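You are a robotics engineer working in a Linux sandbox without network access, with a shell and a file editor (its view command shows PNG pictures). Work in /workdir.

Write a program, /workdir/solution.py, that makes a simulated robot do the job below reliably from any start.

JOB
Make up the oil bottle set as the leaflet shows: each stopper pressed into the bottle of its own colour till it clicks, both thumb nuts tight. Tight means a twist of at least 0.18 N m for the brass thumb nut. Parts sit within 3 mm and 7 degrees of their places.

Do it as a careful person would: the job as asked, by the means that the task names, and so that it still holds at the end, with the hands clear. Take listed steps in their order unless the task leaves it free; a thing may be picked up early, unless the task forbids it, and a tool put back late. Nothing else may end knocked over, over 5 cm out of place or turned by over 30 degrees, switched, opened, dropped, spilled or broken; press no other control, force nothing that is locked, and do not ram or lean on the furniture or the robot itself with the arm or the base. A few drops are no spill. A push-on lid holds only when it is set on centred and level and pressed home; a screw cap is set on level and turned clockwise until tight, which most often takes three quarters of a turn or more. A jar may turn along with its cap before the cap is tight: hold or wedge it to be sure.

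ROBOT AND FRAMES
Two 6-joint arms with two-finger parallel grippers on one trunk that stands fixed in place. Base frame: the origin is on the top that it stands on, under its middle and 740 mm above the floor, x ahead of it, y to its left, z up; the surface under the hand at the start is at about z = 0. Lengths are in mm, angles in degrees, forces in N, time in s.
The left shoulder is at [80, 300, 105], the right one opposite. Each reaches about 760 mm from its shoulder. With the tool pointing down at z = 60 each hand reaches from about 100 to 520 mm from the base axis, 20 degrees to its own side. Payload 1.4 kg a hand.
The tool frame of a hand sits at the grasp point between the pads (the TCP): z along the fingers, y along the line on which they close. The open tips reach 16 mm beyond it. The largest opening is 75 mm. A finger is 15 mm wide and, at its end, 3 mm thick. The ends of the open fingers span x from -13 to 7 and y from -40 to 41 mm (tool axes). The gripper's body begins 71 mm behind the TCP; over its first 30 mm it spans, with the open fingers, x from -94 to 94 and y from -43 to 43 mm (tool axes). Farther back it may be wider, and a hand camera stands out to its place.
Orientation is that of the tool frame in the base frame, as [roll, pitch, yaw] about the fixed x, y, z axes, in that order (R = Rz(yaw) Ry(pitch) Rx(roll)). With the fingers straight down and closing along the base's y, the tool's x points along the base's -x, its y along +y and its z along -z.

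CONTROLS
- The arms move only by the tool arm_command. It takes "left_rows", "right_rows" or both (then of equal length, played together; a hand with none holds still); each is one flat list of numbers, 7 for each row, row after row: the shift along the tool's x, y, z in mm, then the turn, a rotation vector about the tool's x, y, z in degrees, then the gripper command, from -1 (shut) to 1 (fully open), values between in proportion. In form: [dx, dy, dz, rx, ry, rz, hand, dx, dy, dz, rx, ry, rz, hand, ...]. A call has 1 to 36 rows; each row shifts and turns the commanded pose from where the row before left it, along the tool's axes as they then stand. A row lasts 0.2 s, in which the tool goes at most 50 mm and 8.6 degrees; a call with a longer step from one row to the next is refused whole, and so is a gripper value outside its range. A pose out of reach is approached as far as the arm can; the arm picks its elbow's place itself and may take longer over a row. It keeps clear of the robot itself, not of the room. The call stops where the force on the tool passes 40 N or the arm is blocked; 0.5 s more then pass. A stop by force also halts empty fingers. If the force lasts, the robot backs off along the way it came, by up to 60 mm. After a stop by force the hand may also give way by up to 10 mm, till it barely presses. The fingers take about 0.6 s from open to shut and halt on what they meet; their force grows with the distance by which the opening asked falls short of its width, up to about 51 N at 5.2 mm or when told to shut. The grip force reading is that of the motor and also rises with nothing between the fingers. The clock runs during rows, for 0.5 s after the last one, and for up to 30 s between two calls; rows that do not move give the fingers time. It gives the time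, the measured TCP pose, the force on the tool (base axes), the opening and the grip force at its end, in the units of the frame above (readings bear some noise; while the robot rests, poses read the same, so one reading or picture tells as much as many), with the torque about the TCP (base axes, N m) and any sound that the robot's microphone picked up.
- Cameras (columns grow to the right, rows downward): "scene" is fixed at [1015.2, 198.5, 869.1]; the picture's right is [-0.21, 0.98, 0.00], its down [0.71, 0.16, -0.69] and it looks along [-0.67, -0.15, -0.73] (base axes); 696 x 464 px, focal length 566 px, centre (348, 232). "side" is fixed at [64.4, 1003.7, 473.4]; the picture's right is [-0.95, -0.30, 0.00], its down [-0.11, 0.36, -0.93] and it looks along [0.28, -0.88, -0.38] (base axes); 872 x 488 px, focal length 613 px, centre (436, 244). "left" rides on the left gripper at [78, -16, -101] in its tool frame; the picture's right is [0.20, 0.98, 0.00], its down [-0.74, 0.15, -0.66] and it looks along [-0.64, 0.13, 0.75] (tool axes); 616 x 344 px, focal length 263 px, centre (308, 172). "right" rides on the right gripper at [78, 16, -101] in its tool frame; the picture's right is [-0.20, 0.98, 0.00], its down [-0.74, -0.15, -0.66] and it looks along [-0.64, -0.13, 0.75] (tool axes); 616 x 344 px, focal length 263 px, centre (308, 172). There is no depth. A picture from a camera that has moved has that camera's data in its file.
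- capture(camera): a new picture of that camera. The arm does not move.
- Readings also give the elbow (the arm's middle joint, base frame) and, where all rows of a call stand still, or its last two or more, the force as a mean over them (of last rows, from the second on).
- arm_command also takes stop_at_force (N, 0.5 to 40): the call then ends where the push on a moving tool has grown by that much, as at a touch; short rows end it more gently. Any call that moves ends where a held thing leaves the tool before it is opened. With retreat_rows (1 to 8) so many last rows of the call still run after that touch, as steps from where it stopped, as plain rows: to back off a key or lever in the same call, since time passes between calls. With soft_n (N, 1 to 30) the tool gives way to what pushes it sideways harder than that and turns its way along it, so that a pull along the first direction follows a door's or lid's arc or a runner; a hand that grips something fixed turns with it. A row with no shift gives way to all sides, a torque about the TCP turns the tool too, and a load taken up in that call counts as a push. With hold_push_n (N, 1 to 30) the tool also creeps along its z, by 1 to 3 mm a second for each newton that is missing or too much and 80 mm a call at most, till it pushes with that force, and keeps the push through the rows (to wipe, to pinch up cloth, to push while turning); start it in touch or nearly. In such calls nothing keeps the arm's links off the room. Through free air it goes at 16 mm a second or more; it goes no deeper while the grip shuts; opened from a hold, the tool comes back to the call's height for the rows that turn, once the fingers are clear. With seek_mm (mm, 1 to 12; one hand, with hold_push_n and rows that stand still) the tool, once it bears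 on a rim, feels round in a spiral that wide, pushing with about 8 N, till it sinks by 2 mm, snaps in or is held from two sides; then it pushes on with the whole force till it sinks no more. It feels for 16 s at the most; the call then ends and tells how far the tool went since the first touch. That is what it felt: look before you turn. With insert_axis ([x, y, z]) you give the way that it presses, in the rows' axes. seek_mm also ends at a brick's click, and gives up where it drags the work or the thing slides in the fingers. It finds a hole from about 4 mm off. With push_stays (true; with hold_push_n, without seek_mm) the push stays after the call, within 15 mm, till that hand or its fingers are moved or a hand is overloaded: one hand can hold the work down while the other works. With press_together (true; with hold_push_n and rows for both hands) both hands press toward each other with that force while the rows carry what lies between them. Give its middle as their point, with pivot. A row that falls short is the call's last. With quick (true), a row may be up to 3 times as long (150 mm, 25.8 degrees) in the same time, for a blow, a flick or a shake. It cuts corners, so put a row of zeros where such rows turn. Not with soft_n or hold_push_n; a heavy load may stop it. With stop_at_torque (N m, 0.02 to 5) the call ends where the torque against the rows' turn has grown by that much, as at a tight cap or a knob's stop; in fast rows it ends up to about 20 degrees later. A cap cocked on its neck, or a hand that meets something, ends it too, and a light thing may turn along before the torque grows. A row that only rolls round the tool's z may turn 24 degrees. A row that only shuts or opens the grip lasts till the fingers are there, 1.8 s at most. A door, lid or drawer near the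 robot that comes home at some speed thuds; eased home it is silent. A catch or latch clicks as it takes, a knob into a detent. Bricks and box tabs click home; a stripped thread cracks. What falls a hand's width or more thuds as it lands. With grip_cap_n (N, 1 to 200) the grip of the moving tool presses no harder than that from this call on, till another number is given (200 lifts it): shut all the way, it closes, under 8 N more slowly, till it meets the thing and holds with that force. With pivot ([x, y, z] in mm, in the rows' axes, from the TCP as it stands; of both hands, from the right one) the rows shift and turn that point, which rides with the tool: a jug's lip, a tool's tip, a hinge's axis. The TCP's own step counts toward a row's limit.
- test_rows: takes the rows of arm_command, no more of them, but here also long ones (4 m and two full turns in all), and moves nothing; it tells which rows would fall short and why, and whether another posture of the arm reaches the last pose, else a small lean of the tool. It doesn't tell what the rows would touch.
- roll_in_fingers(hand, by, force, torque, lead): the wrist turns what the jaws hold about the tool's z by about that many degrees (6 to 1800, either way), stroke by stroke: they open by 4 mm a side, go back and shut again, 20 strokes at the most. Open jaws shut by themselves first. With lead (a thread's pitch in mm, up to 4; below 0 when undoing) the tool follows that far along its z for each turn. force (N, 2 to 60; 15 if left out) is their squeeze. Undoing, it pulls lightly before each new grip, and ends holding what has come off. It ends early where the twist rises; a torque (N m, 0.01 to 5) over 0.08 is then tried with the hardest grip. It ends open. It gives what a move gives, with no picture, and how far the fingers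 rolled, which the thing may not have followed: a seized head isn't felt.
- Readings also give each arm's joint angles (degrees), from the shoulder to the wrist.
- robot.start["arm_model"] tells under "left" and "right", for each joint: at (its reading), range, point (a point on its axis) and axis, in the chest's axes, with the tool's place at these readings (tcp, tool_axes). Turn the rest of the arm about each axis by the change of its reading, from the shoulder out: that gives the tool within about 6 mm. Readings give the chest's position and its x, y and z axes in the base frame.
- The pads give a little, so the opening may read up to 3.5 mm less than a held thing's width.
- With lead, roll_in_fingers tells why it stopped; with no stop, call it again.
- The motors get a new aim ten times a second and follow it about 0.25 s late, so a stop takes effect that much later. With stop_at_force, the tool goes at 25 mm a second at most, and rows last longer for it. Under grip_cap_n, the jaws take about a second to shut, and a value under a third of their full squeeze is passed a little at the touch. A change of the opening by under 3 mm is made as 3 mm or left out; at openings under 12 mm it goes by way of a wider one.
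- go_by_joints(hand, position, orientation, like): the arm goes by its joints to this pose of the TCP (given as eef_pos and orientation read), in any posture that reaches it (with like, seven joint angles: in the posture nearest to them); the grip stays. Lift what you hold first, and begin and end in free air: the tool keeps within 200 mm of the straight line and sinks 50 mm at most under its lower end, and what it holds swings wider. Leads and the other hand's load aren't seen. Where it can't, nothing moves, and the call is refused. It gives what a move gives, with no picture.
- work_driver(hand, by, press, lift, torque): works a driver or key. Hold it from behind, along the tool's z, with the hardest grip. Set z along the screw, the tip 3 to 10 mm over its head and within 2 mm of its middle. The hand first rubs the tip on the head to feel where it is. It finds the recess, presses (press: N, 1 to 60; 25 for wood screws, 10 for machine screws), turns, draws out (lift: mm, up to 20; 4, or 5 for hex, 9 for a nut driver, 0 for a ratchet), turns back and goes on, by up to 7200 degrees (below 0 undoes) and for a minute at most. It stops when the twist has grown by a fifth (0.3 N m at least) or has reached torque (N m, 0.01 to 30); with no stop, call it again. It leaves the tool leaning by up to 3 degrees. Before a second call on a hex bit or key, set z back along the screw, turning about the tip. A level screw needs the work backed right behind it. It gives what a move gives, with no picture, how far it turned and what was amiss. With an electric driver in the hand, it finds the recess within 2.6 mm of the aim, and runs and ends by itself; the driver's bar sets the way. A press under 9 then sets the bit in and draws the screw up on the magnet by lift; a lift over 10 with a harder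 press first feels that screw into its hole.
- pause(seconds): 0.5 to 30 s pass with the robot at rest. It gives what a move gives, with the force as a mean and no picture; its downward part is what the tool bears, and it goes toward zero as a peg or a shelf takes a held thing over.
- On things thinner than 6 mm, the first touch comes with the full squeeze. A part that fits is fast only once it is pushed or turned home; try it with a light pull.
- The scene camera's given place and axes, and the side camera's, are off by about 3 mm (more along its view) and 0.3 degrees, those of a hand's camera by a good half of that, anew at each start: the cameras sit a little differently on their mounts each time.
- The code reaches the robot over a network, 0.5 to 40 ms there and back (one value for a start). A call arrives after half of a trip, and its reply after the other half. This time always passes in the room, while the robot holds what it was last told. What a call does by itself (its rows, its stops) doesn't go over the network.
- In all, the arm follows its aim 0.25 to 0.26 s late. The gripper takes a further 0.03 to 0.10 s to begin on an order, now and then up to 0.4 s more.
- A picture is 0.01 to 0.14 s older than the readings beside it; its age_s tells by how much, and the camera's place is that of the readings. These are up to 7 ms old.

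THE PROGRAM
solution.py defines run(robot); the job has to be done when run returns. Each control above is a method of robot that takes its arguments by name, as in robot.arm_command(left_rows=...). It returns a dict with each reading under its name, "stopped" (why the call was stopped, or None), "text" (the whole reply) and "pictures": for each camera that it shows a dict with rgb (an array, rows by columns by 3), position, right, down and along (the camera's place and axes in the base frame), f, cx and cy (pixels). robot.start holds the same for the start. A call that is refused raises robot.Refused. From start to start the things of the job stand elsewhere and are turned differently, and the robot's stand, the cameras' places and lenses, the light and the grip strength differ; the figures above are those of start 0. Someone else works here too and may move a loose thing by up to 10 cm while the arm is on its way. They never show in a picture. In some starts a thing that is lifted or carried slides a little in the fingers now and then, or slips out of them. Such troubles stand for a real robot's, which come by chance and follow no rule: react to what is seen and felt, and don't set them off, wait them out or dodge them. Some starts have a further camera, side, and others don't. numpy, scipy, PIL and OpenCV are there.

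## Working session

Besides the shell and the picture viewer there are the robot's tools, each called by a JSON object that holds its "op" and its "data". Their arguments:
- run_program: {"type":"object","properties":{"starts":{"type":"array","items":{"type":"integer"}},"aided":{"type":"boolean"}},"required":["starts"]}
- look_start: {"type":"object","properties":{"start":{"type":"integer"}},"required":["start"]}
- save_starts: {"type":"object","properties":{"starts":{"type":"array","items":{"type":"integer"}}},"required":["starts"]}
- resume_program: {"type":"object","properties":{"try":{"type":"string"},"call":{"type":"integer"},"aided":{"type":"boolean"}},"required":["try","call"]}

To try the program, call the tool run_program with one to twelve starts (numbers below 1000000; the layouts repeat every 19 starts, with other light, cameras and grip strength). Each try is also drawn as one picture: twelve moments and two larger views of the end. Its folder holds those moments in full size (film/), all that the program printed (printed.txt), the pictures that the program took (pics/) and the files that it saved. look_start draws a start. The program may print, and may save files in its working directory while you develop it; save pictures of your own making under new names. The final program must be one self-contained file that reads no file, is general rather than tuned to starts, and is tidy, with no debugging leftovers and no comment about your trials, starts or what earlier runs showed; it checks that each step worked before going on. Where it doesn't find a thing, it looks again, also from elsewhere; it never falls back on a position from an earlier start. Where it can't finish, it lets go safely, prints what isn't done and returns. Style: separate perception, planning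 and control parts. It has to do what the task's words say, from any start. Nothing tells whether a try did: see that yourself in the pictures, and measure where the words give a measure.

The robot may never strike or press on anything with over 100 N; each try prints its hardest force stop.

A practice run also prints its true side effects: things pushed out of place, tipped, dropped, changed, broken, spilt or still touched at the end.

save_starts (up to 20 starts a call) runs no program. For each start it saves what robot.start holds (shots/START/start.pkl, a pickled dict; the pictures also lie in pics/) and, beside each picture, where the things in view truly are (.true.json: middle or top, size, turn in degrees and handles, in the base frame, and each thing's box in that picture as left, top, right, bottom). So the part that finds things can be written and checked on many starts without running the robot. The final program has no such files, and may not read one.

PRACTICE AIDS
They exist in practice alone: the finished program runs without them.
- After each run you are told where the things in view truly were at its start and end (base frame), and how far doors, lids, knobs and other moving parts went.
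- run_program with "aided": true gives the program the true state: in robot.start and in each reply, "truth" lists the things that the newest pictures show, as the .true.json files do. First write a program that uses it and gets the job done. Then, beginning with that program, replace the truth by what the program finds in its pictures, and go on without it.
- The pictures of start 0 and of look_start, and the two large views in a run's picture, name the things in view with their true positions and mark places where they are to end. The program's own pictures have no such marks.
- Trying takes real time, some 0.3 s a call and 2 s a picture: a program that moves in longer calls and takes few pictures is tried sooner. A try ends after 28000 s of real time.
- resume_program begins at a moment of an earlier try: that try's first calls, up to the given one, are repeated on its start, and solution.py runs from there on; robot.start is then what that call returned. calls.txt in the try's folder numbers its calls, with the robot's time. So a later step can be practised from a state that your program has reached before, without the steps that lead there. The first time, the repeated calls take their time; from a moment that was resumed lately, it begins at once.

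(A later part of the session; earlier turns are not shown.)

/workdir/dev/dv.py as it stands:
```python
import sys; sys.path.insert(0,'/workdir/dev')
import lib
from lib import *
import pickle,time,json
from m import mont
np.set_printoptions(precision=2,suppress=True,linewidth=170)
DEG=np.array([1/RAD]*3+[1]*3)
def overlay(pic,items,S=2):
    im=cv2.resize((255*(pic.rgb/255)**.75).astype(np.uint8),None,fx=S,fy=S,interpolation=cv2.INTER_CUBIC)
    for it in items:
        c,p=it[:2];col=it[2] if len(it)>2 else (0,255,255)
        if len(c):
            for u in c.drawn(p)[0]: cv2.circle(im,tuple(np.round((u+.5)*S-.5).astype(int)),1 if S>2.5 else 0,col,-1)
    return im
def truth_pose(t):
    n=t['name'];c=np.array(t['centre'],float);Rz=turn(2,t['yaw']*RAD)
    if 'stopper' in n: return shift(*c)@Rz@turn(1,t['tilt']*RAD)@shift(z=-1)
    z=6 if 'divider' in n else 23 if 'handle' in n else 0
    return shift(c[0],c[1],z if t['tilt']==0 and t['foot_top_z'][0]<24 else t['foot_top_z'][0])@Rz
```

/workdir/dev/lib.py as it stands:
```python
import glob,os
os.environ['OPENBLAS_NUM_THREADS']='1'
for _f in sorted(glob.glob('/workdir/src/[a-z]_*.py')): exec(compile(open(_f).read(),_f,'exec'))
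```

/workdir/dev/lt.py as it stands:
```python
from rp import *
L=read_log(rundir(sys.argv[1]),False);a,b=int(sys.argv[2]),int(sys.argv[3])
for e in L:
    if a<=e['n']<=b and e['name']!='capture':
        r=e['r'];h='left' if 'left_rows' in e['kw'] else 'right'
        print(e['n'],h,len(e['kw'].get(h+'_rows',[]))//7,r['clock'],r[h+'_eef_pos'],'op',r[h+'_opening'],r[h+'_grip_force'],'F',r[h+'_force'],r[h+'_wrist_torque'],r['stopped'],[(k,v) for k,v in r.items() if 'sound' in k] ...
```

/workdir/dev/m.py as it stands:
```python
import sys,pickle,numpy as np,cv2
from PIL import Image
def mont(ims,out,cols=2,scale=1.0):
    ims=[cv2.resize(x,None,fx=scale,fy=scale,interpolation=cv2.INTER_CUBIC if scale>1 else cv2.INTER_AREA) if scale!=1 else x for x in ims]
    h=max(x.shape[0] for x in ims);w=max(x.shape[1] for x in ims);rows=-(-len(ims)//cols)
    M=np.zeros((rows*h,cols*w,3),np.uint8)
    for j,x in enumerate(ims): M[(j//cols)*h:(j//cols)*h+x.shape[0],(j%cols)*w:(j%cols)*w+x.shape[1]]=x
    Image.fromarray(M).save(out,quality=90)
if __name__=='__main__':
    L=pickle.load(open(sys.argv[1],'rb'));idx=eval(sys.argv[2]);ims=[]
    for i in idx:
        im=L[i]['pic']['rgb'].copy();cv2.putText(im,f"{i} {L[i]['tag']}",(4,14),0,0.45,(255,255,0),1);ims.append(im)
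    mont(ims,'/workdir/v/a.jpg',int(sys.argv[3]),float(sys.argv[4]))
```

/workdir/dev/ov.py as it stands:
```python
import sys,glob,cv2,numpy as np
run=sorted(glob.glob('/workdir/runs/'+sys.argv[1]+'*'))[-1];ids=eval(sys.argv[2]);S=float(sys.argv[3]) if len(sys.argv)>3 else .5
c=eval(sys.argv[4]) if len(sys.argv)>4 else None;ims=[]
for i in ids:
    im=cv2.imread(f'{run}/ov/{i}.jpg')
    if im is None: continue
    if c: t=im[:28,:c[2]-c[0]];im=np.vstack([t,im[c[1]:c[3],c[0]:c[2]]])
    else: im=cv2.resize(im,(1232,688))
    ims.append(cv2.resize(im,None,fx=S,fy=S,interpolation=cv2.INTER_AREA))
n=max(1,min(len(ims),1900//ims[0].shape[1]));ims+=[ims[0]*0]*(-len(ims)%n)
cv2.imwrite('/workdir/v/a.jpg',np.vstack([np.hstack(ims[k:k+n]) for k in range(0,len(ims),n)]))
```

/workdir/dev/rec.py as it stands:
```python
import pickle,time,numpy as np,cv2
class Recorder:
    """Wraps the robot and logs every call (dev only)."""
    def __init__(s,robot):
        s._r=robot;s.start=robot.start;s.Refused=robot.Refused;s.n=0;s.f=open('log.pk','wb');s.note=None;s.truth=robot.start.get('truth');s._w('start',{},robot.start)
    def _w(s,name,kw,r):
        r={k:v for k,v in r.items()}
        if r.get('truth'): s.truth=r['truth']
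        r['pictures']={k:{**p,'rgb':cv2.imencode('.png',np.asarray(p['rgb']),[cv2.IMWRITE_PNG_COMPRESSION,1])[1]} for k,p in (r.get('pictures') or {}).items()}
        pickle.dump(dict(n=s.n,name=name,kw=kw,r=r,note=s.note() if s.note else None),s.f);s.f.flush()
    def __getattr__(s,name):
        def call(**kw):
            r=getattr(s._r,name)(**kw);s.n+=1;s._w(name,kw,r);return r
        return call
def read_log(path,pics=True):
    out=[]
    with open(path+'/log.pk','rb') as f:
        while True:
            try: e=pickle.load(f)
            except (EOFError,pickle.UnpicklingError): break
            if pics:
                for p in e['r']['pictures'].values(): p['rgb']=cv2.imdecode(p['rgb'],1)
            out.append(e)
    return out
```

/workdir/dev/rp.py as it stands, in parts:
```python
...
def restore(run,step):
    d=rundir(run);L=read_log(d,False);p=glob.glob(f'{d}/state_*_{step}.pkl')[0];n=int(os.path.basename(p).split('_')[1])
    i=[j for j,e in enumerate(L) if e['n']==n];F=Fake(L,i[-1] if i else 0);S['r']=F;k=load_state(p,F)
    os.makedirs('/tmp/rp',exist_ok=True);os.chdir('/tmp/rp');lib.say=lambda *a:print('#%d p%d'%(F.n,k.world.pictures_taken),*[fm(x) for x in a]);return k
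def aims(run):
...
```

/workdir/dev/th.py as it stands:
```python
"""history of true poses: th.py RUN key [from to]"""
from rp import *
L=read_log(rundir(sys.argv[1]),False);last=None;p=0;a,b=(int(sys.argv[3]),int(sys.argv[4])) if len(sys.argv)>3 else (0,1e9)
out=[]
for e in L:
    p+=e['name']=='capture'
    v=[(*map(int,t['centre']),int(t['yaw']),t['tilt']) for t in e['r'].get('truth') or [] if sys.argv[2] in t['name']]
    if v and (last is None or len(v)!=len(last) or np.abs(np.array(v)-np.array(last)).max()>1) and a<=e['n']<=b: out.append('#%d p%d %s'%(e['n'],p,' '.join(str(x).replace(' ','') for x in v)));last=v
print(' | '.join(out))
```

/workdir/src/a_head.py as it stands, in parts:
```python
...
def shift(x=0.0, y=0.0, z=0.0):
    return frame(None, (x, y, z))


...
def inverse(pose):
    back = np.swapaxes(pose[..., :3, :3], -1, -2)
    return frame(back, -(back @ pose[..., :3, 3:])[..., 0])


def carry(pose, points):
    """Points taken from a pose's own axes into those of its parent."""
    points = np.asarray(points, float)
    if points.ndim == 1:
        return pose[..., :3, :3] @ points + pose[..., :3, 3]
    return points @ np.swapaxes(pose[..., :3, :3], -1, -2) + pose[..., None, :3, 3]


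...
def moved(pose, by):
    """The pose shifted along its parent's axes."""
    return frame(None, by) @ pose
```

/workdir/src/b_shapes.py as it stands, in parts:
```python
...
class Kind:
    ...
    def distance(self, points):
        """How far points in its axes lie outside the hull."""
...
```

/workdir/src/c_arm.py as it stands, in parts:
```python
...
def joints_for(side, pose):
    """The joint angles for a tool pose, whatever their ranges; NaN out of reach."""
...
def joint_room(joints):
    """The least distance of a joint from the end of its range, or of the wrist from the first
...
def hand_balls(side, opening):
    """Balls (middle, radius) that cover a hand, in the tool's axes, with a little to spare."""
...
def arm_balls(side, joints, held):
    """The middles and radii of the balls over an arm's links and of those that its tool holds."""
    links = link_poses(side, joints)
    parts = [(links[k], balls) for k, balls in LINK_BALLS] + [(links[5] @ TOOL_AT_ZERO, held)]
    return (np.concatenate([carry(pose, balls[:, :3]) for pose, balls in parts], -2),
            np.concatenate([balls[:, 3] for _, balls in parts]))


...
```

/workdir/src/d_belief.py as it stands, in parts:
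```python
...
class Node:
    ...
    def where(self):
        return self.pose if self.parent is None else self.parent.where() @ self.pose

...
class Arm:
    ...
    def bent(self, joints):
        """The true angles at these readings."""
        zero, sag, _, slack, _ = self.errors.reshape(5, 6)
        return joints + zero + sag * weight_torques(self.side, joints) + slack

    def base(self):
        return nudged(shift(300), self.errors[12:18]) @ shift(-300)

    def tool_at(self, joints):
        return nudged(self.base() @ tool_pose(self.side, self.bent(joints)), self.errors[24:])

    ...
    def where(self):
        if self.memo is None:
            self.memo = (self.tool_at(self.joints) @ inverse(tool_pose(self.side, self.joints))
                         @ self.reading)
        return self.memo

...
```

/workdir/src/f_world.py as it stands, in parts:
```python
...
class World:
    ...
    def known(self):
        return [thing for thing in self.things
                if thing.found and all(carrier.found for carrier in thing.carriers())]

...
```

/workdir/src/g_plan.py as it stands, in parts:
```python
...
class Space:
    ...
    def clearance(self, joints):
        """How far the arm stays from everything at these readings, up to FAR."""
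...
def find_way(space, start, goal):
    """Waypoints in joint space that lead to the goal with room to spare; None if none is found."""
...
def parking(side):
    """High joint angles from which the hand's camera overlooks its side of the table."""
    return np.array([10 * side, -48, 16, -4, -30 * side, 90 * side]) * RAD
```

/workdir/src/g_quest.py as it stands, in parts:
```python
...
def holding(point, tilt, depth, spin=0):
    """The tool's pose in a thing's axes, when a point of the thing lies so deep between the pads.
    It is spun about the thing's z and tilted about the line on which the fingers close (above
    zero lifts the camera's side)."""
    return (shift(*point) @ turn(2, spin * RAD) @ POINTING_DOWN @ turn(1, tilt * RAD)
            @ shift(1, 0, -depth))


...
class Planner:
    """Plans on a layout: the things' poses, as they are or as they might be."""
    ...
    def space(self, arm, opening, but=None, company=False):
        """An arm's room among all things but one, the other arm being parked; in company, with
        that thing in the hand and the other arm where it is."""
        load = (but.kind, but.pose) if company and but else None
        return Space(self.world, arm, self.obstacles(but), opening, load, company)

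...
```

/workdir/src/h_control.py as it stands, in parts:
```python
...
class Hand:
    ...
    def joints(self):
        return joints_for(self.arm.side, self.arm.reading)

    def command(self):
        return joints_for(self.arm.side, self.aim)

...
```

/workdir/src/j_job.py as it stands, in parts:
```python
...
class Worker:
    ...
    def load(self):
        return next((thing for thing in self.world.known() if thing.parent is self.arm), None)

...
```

```bash
cd /workdir/dev; python lt.py 030 426 446 | cut -c1-140; python th.py 030 caddy 0 900; awk '{split($2,a,"#"); if (a[2]>=420 && a[2]<=520) print}' ../runs/030_start11/say.txt | cut -c1-140
```

```text
427 right 14 787.1 [202.1, -22.9, 153.5] op 25.8 61.1 F [-0.1, -0.2, 0.2] [-0.03, -0.02, 0.03] None [] 
429 right 6 789.0 [201.8, -22.8, 148.3] op 25.5 59.7 F [0.1, 0.1, 0.5] [0.02, -0.05, -0.02] None [] 
431 right 13 792.2 [202.3, -23.0, 148.1] op 25.8 59.6 F [-0.6, -0.8, -0.4] [0.05, 0.0, 0.0] None [] 
432 right 13 795.3 [201.8, -23.3, 146.7] op 25.8 59.8 F [-0.3, 0.7, -2.1] [0.08, -0.06, -0.04] None [] 
433 right 4 796.7 [201.5, -23.1, 146.5] op 25.5 58.8 F [-0.4, 0.2, 0.7] [0.06, 0.0, 0.02] None [] 
434 right 4 798.0 [201.6, -23.0, 146.6] op 34.7 0.1 F [0.3, -0.1, 1.1] [-0.01, 0.02, 0.01] None [] 
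435 right 12 800.9 [202.2, -23.5, 195.1] op 34.7 0.0 F [-1.0, -0.3, 0.5] [-0.08, -0.02, -0.01] None [] 
437 right 28 809.9 [194.1, -199.6, 303.5] op 34.7 0.0 F [-0.1, 0.3, 0.4] [-0.03, 0.02, -0.02] None [] 
438 left 24 815.3 [215.4, 487.1, 75.3] op 74.5 0.0 F [0.0, -0.2, 0.0] [-0.02, -0.04, 0.02] None [] 
440 left 4 819.8 [209.9, 465.3, 73.3] op 40.5 0.1 F [0.2, 0.7, 0.4] [0.01, -0.01, 0.02] None [] 
442 left 13 823.0 [207.8, 463.8, 47.5] op 40.5 0.0 F [-1.0, 1.6, 0.3] [-0.04, 0.02, 0.0] None [] 
444 left 10 825.7 [208.7, 461.8, 46.7] op 40.5 0.1 F [-0.6, 0.1, 0.1] [-0.03, 0.02, 0.02] None [] 
446 left 10 828.4 [209.3, 459.2, 46.6] op 40.5 0.0 F [0.2, -0.5, -0.1] [0.03, 0.02, 0.04] None [] 
#0 p0 (239,10,105,80,0) | #437 p194 (243,-35,105,88,0) | #505 p229 (241,-34,105,89,0) | #789 p317 (240,-36,105,88,0)
740 #423 p190    miss [-1.6 7.2 -0.4 5.4 -1.6 38.5] F [1.6 -1.0 -0.5]
745 #426 p191    miss [0.8 -5.0 -0.0 0.5 0.1 18.3] F [0.5 -1.6 -2.1]
750 #428 p192    miss [0.2 -0.0 0.2 0.7 0.1 7.8] F [-0.1 -0.2 0.2]
750 #428 p192   gate 16 height 7.9
755 #430 p193    miss [0.1 -0.4 -0.1 0.5 0.0 2.6] F [0.1 0.1 0.5]
755 #430 p193   down 2.6
762 #431 p193   pressed 11 [] [202.3 -23.0 148.1] [-0.6 -0.8 -0.4]
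770 #432 p193 heard: snap
770 #432 p193   pressed 15 ['snap'] [201.8 -23.3 146.7] [-0.3 0.7 -2.1]
776 #436 p194 released green stopper 0.58 [0.0 0.1 0.0 0.2 0.5 -0.0]
792 #439 p195 == blue stopper left 17.1 to blue bottle [0.0 0.0 128.0] hold [18.8 -70.3 25.9 -5.2 -3.0 8.9]
807 #451 p200 SETBACK the left hand doesn't get to the blue stopper
823 #463 p207 == blue stopper left 12.7 to blue bottle [0.0 0.0 128.0] hold [-105.8 0.0 145.6 -5.4 0.0 10.8]
830 #470 p210 gripped blue stopper opening 25.5 off [0.2 0.2 0.0 0.2 -0.8 0.2]
846 #478 p215    miss [0.2 0.6 0.4 -0.9 0.9 41.5] F [0.3 -0.4 -0.3]
853 #483 p218    miss [-1.0 -0.2 -0.1 1.1 1.4 20.2] F [-0.8 0.1 0.6]
858 #487 p221    miss [-0.9 -1.1 -0.3 1.8 -0.1 22.8] F [-0.7 -0.1 0.0]
863 #491 p224    miss [1.3 0.2 -0.4 0.2 -1.6 20.4] F [0.0 0.3 0.6]
871 #493 p225    miss [0.1 -2.0 -0.2 -1.2 0.2 7.2] F [-0.4 -0.6 0.0]
871 #493 p225   gate 16 height 7.2
877 #497 p228    miss [-5.2 -5.0 1.6 -4.3 11.4 4.2] F [-0.1 1.4 1.1]
877 #497 p228   down 5.6
883 #498 p228   pressed 11 [] [291.8 2.5 155.5] [0.3 -0.7 -0.5]
889 #499 p228   pressed 15 [] [291.8 2.8 155.9] [0.7 0.4 0.4]
895 #500 p228 heard: snap
895 #500 p228   pressed 19 ['snap'] [293.3 1.6 154.7] [1.6 -0.3 -0.5]
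900 #504 p229 released blue stopper 0.73 [-0.0 -0.6 -0.0 -5.5 9.2 2.7]
904 #506 p230 == white stopper left 11.9 to white bottle [0.0 0.0 128.0] hold [0.0 -66.0 0.0 -5.9 0.0 9.5]
911 #514 p233 gripped white stopper opening 25.8 off [0.3 -0.1 -0.2 -0.9 0.6 0.4]
```

```bash
cd /workdir/dev; ls ../runs/030_start11/*.pkl | xargs -n1 basename | tr '\n' ' '; cat > t4.py <<'E'
from rp import *
A=aims('030');job=restore('030','12');w=job.world;arm=w.arms['right']
Q=[a for a in A if a[0]==437][0][2]
sp=Planner(w).space(arm,35,None,True)
for q in Q[:16]:
    T=arm.tool_at(q);M,R=arm_balls(-1,arm.bent(q),hand_balls(-1,35));M=carry(arm.base(),M)
    g={t.name:(t.kind.distance(carry(inverse(t.where()),M))-R) for t in w.known()}
    n=min(g,key=lambda n:g[n].min())
    print((q/RAD).round(0),T[:3,3].round(0),'%.0f'%sp.clearance(q[None])[0],n,g[n].min().round(0),g[n].argmin(),M[g[n].argmin()].round(0))
print(arm.joints/RAD, w['caddy'].where()[:3,3])
E
python t4.py
```

```text
state_119_3.pkl state_14_0.pkl state_14_s.pkl state_150_4.pkl state_188_5.pkl state_224_6.pkl state_253_7.pkl state_284_8.pkl state_318_9.pkl state_347_10.pkl state_379_11.pkl state_436_12.pkl state_48_1.pkl state_504_13.pkl state_543_14.pkl state_577_15.pkl state_611_15f.pkl state_84_2.pkl state_933_16.pkl state_982_16f.pkl [ 78. -28.  37. -62. -38. -30.] [195. -21. 200.] 22 caddy 22.0 73 [204. -39. 195.]
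[ 77. -28.  37. -61. -37. -30.] [197. -24. 201.] 19 caddy 19.0 73 [206. -42. 195.]
[ 76. -29.  36. -60. -36. -32.] [201. -28. 202.] 15 caddy 15.0 73 [209. -46. 196.]
[ 73. -29.  36. -59. -34. -33.] [206. -33. 203.] 10 caddy 10.0 94 [207. -61. 212.]
[ 71. -30.  35. -57. -32. -35.] [212. -41. 204.] 3 caddy 3.0 85 [219. -62. 211.]
[ 67. -31.  34. -55. -29. -37.] [218. -49. 206.] -5 caddy -5.0 84 [221. -72. 207.]
[ 64. -31.  34. -53. -27. -40.] [223. -60. 208.] 4 caddy 4.0 73 [228. -78. 199.]
[ 60. -32.  33. -50. -24. -42.] [229. -71. 211.] 11 caddy 11.0 57 [239. -82. 193.]
[ 56. -33.  32. -47. -20. -45.] [233. -83. 214.] 6 caddy 6.0 78 [224. -64. 217.]
[ 51. -34.  31. -44. -17. -48.] [236. -96. 217.] 10 caddy 10.0 69 [233. -75. 217.]
[ 47. -35.  29. -41. -13. -51.] [ 237. -109.  222.] 21 caddy 21.0 61 [240. -86. 217.]
[ 42. -36.  28. -38. -10. -55.] [ 237. -123.  227.] 34 caddy 34.0 61 [ 242. -100.  223.]
[ 37. -38.  27. -35.  -6. -58.] [ 236. -135.  232.] 45 caddy 47.0 61 [ 242. -112.  230.]
[ 32. -39.  26. -31.  -2. -61.] [ 233. -147.  238.] 45 caddy 60.0 61 [ 241. -125.  237.]
[ 27. -40.  25. -28.   2. -65.] [ 229. -158.  244.] 45 caddy 72.0 61 [ 239. -136.  244.]
[ 22. -41.  24. -25.   5. -68.] [ 225. -168.  251.] 45 caddy 84.0 61 [ 236. -147.  252.]
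[ 78.6 -28.   37.4 -62.4 -37.8 -29.5] [235.91  10.42   0.19]
```

```bash
cd /workdir/dev; cat > t4.py <<'E'
from rp import *
job=restore('030','12');w=job.world;arm=w.arms['right'];k=job.crew[arm]
sp=Planner(w).space(arm,arm.opening,None,True)
q0=k.hand.joints();way=find_way(sp,q0,parking(-1));print((q0/RAD).round(),(way/RAD).round(), (k.hand.command()/RAD).round(1))
for a,b in zip(np.vstack([q0,way]),way): print(sp.clearance(np.linspace(a,b,40)).round())
print(k.load())
E
python t4.py
```

```text
[ 79. -28.  37. -63. -38. -29.] [[-10. -48.  16.  -4.  30. -90.]] [ 78.7 -28.1  37.1 -62.3 -37.9 -29.5]
[ 22.  16.  11.   5.  -1.  -4.   1.   6.   9.   8.   4.   6.   9.  14.  20.  26.  32.  38.  44.  45.  45.  45.  45.  45.  45.  45.  45.  45.  45.  45.  45.  45.  45.
  45.  45.  45.  45.  45.  45. -99.]
None
```

```bash
cd /workdir/dev; python ov.py 030 "[215,218,219,220,225,226,227,228,229]" 0.5
```

```text
(no output)
```

View /workdir/v/a.jpg

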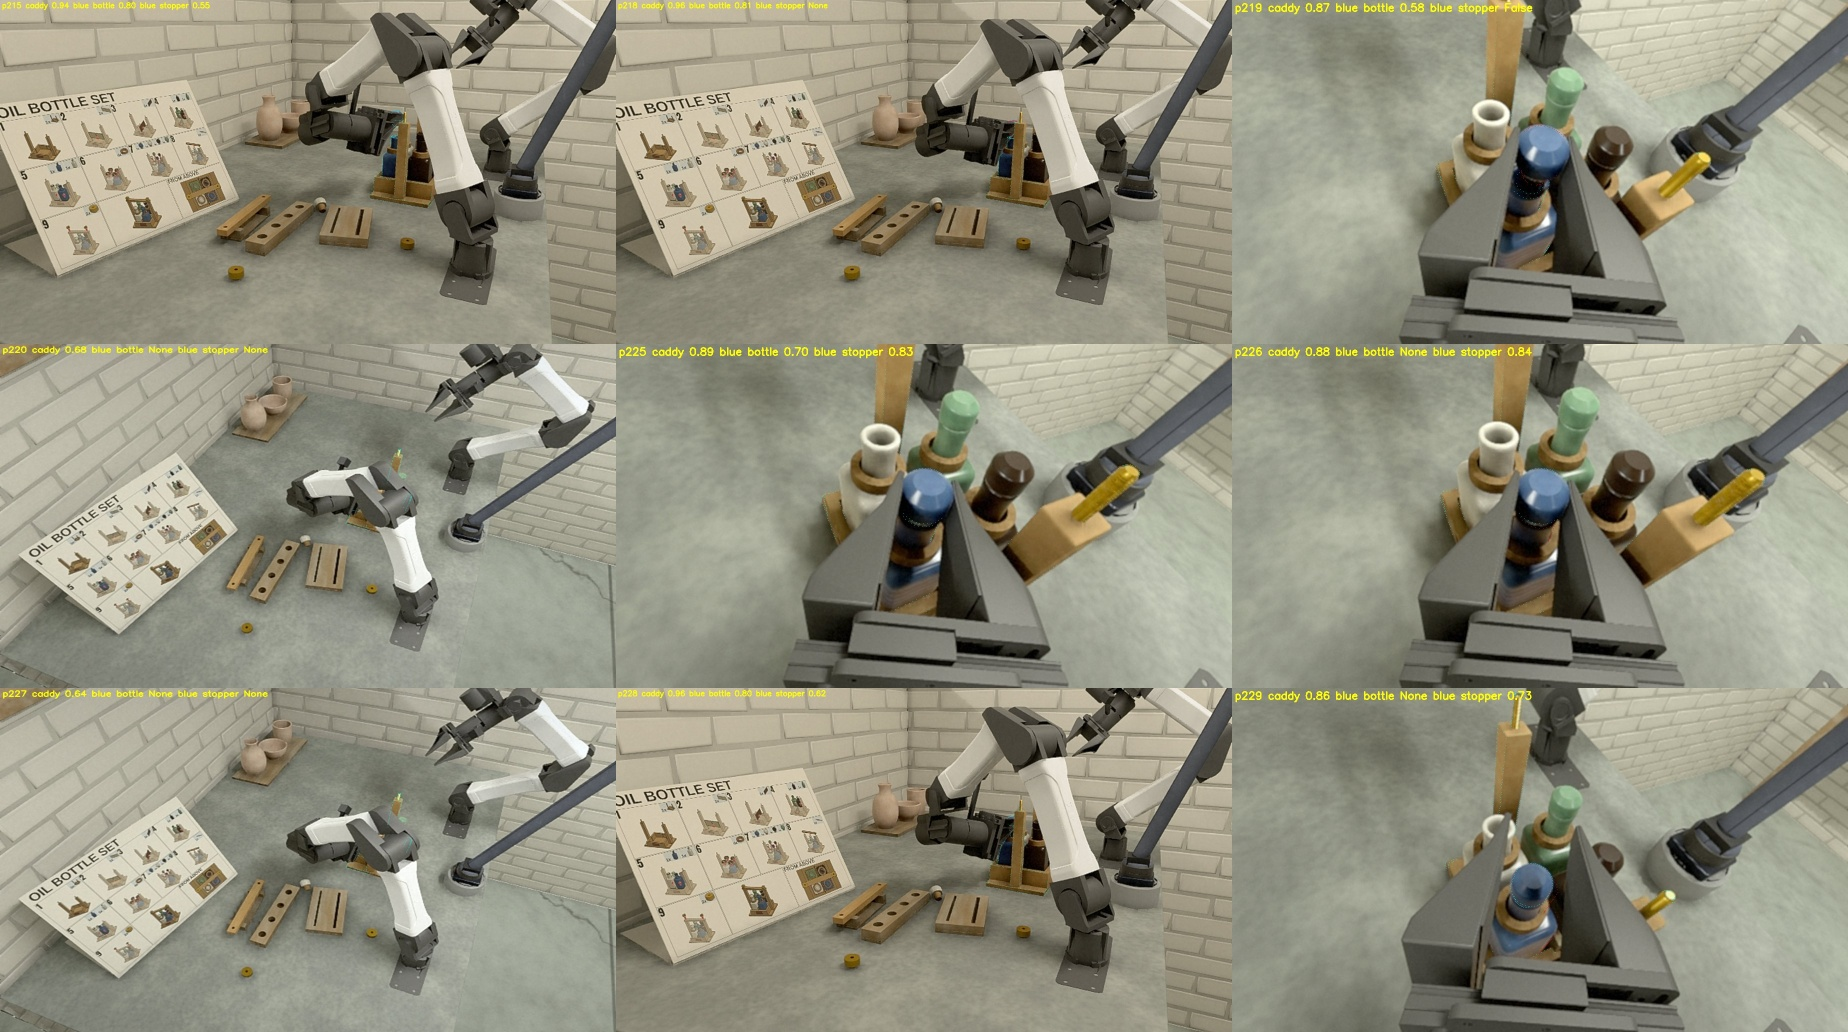

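```bash
cd /workdir/dev; python ov.py 030 "[278,279,361,364,367,370]" 0.5
```

```text
(no output)
```

View /workdir/v/a.jpg

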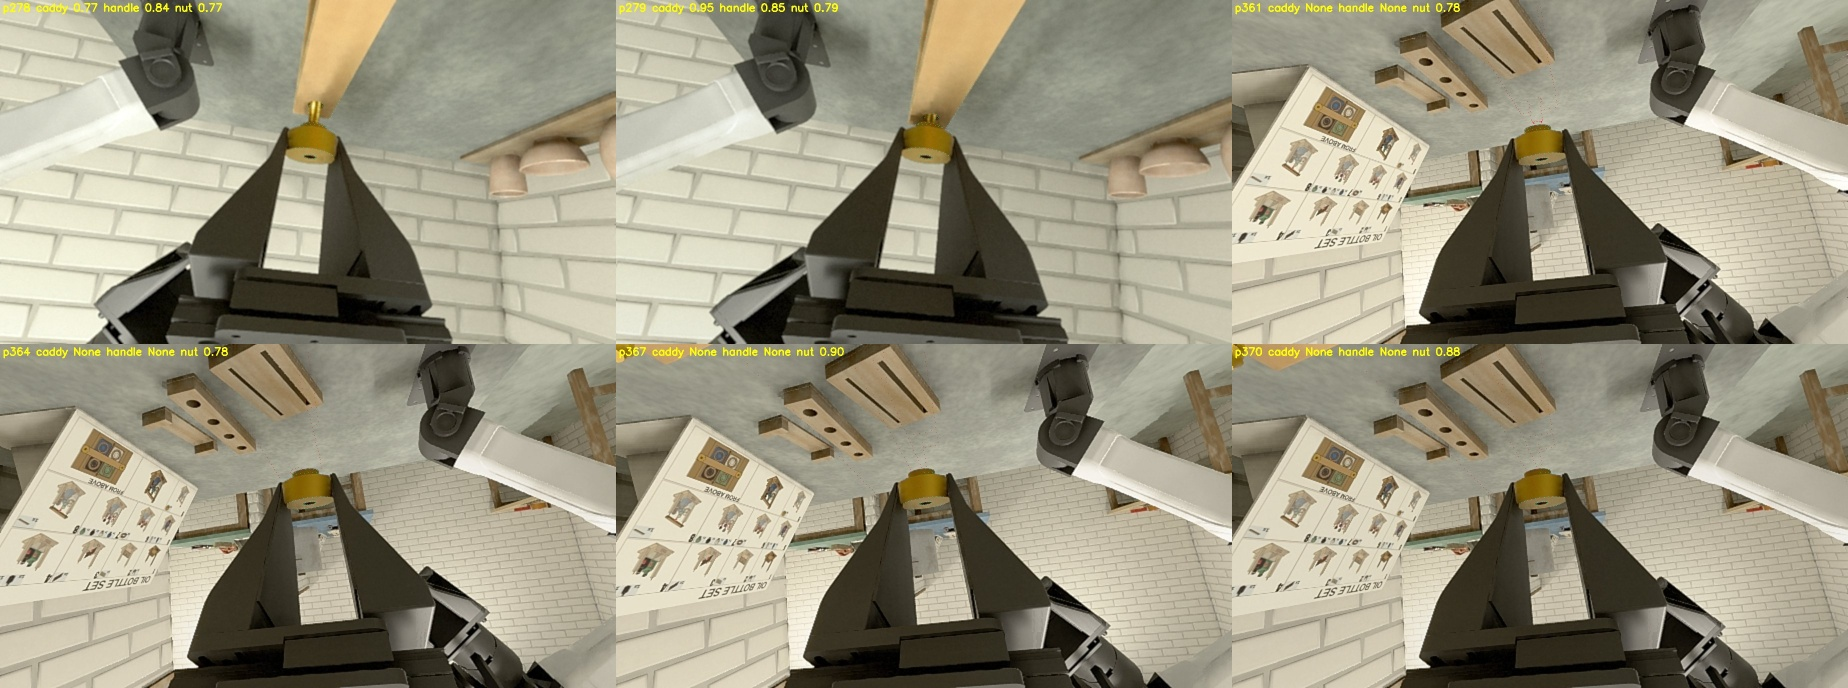

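```bash
cd /workdir/dev; python ov.py 030 "[359,360,362,363,365,366]" 0.45
```

```text
(no output)
```

View /workdir/v/a.jpg

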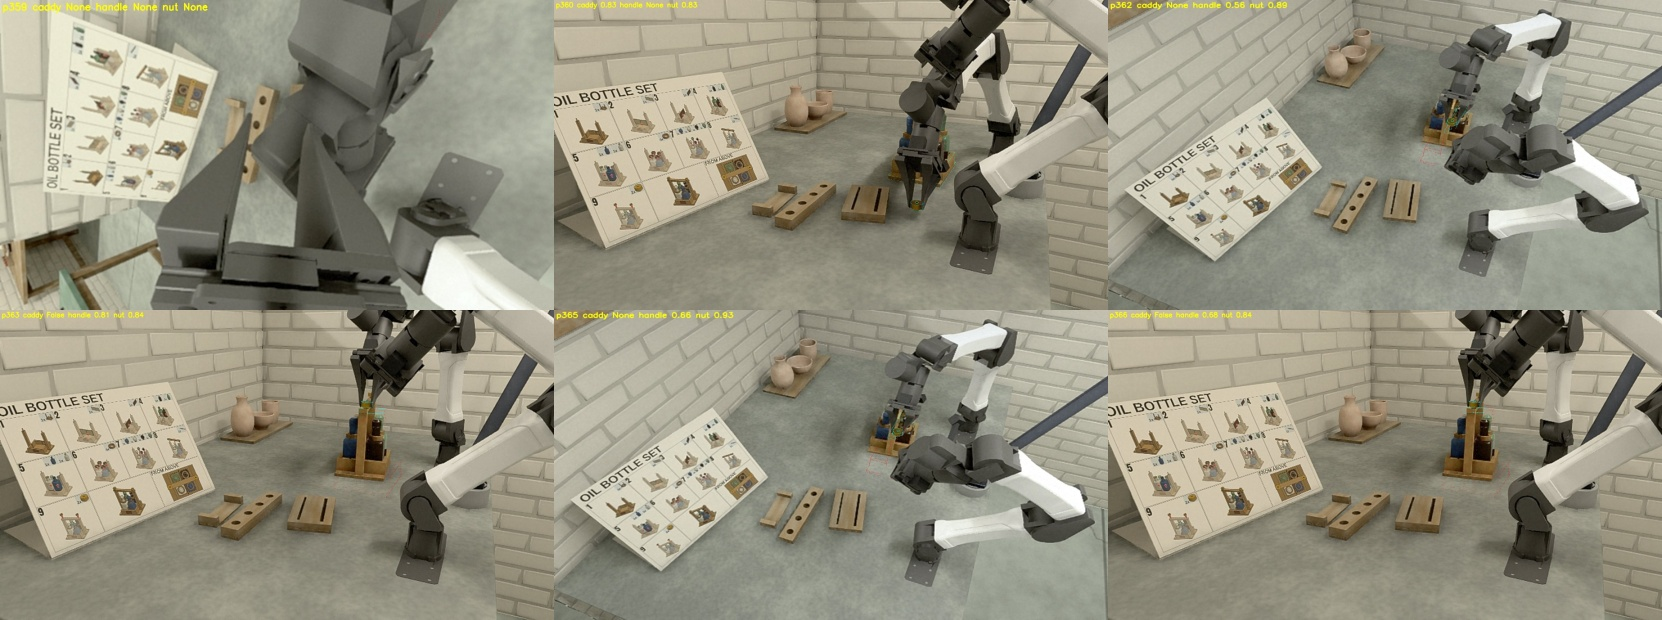

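```bash
cd /workdir/dev; cat sim.py; cat > t5.py <<'E'
from dv import *
k=KINDS['nut'];P=shift(618,-87,0)
for tilt in range(-70,61,5):
    best=None
    for sp in range(0,360,5):
        T=P@holding((0,0,11),tilt,8,sp);q=joints_for(-1,moved(T,np.array([0,24])[:,None]*UP));r=joint_room(q).min()
        if r>0:
            M,R=arm_balls(-1,q[0],hand_balls(-1,39));g=M[:,2]-R;b=hand_balls(-1,39);g[LINK_COUNT+np.flatnonzero(b[:,2]>-10)]+=10
            c=(min(r/RAD,5)+min(g.min(),10),sp,r/RAD,g.min(),(q[0]/RAD).round())
            best=c if best is None or c[0]>best[0] else best
    if best: print(tilt,best[1],'room %.1f gap %.1f'%best[2:4],best[4])
E
python t5.py
```

```text
"""planning-only walk through the layouts"""
from dv import *
LAY=pickle.load(open('/workdir/dev/lay.pkl','rb'));lib.say=lambda *a:None
class Rb:
    def __init__(s,st): s.start=st
def make(i):
    w=World(Rb(pickle.load(open(f'/workdir/shots/{i}/start.pkl','rb'))))
    for a in w.arms.values(): a.joints=parking(a.side);a.reading=tool_pose(a.side,a.joints);a.memo=None
    for n,T in LAY[i]:
        t=[t for t in w.named(n) if not t.found]
        if t: t[0].put(None,T,spread(1,1),spread(1,1))
    for n,c in (('pale divider','rack'),('dark divider','rack'),('handle','rest')):
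        if w[n].found and w[c].found: w.belief.hand_over(w[n],w[c])
    return w
def apply(w,m):
    m.thing.put(m.seat.support,m.seat.pose,spread(1,1),spread(1,1));m.seat.holder=m.thing
def walk(w,seats,out):
    for seat in seats:
        txt=''
        for k in range(3):
            th=[t for t in w.known() if t.name==seat.name and all(s.holder is not t for s in seats)]
            if not th: txt='-';break
            m=Planner(w).next_move(th,seat)
            if not np.isfinite(m.cost):
                P=Planner(w);txt+='[%.0f/%.0f]'%(min(P.picks(a,t)[0].min() for a in P.arms for t in th),min(P.settings(a,th[0],seat).min() for a in P.arms));apply(w,m._replace(thing=th[0],seat=seat));break
            apply(w,m);txt+=m.arm.name[0].upper()+('%.0f'%m.cost if m.seat is seat else '>')
            if m.seat is seat: break
        out.append(txt)
if __name__=='__main__':
  for i in eval(sys.argv[1]):
    t0=time.time();w=make(i);seats=seats_of(w);out=[];c=w['caddy'];st=Planner(w).better_stand(seats);t1=time.time()-t0
    if st:
        out.append('(%.0f,%.0f|%.0f)'%(*st.pose[:2,3],yaw_of(st.pose)/RAD))
        for t in Planner(w).in_the_way(st.pose,16):
            m=Planner(w,None,[(c.kind,st.pose)]).relay(t,None,(300,170*np.sign(t.middle()[1]-st.pose[1,3])));out.append('~%s%.0f'%(t.name.split()[-1][:3],m.cost))
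            if np.isfinite(m.cost): apply(w,m)
        m=Planner(w).direct(c,st);out.append('C%s%.0f'%(m.arm.name[0],m.cost));apply(w,m)
    walk(w,seats,out);print('%2d %.0f+%.0fs'%(i,t1,time.time()-t0-t1),*out,flush=True)
-70 80 room 24.1 gap -54.3 [  7.  60. -30. -69.  64.  48.]
-65 75 room 31.8 gap -42.5 [  8.  56. -25. -71.  56.  44.]
-60 45 room 62.0 gap -30.4 [ 15.  43.  -0. -99.  26.  16.]
-55 355 room 56.4 gap -18.2 [ 27.  45.  -7. -88. -26. -20.]
-50 335 room 29.2 gap -5.9 [ 29.  55. -33. -57. -38. -42.]
-45 60 room 28.0 gap 6.2 [ 15.  55. -34. -56.  30.  36.]
-40 0 room 31.2 gap 10.4 [ 24.  52. -31. -59. -15. -19.]
-35 0 room 15.5 gap 10.7 [ 23.  58. -44. -47. -13. -19.]
35 145 room 1.8 gap 3.1 [ 33.  67. -51. -30. -32. 116.]
40 260 room 5.6 gap -6.2 [   8.   69.  -54.  -30.   38. -112.]
45 140 room 7.4 gap -15.4 [ 35.  71. -54. -32. -43. 110.]
50 140 room 6.9 gap -24.6 [ 36.  70. -48. -38. -48. 111.]
55 140 room 5.6 gap -33.5 [ 37.  69. -43. -44. -53. 112.]
60 265 room 9.8 gap -42.2 [   4.   75.  -53.  -39.   59. -108.]
```

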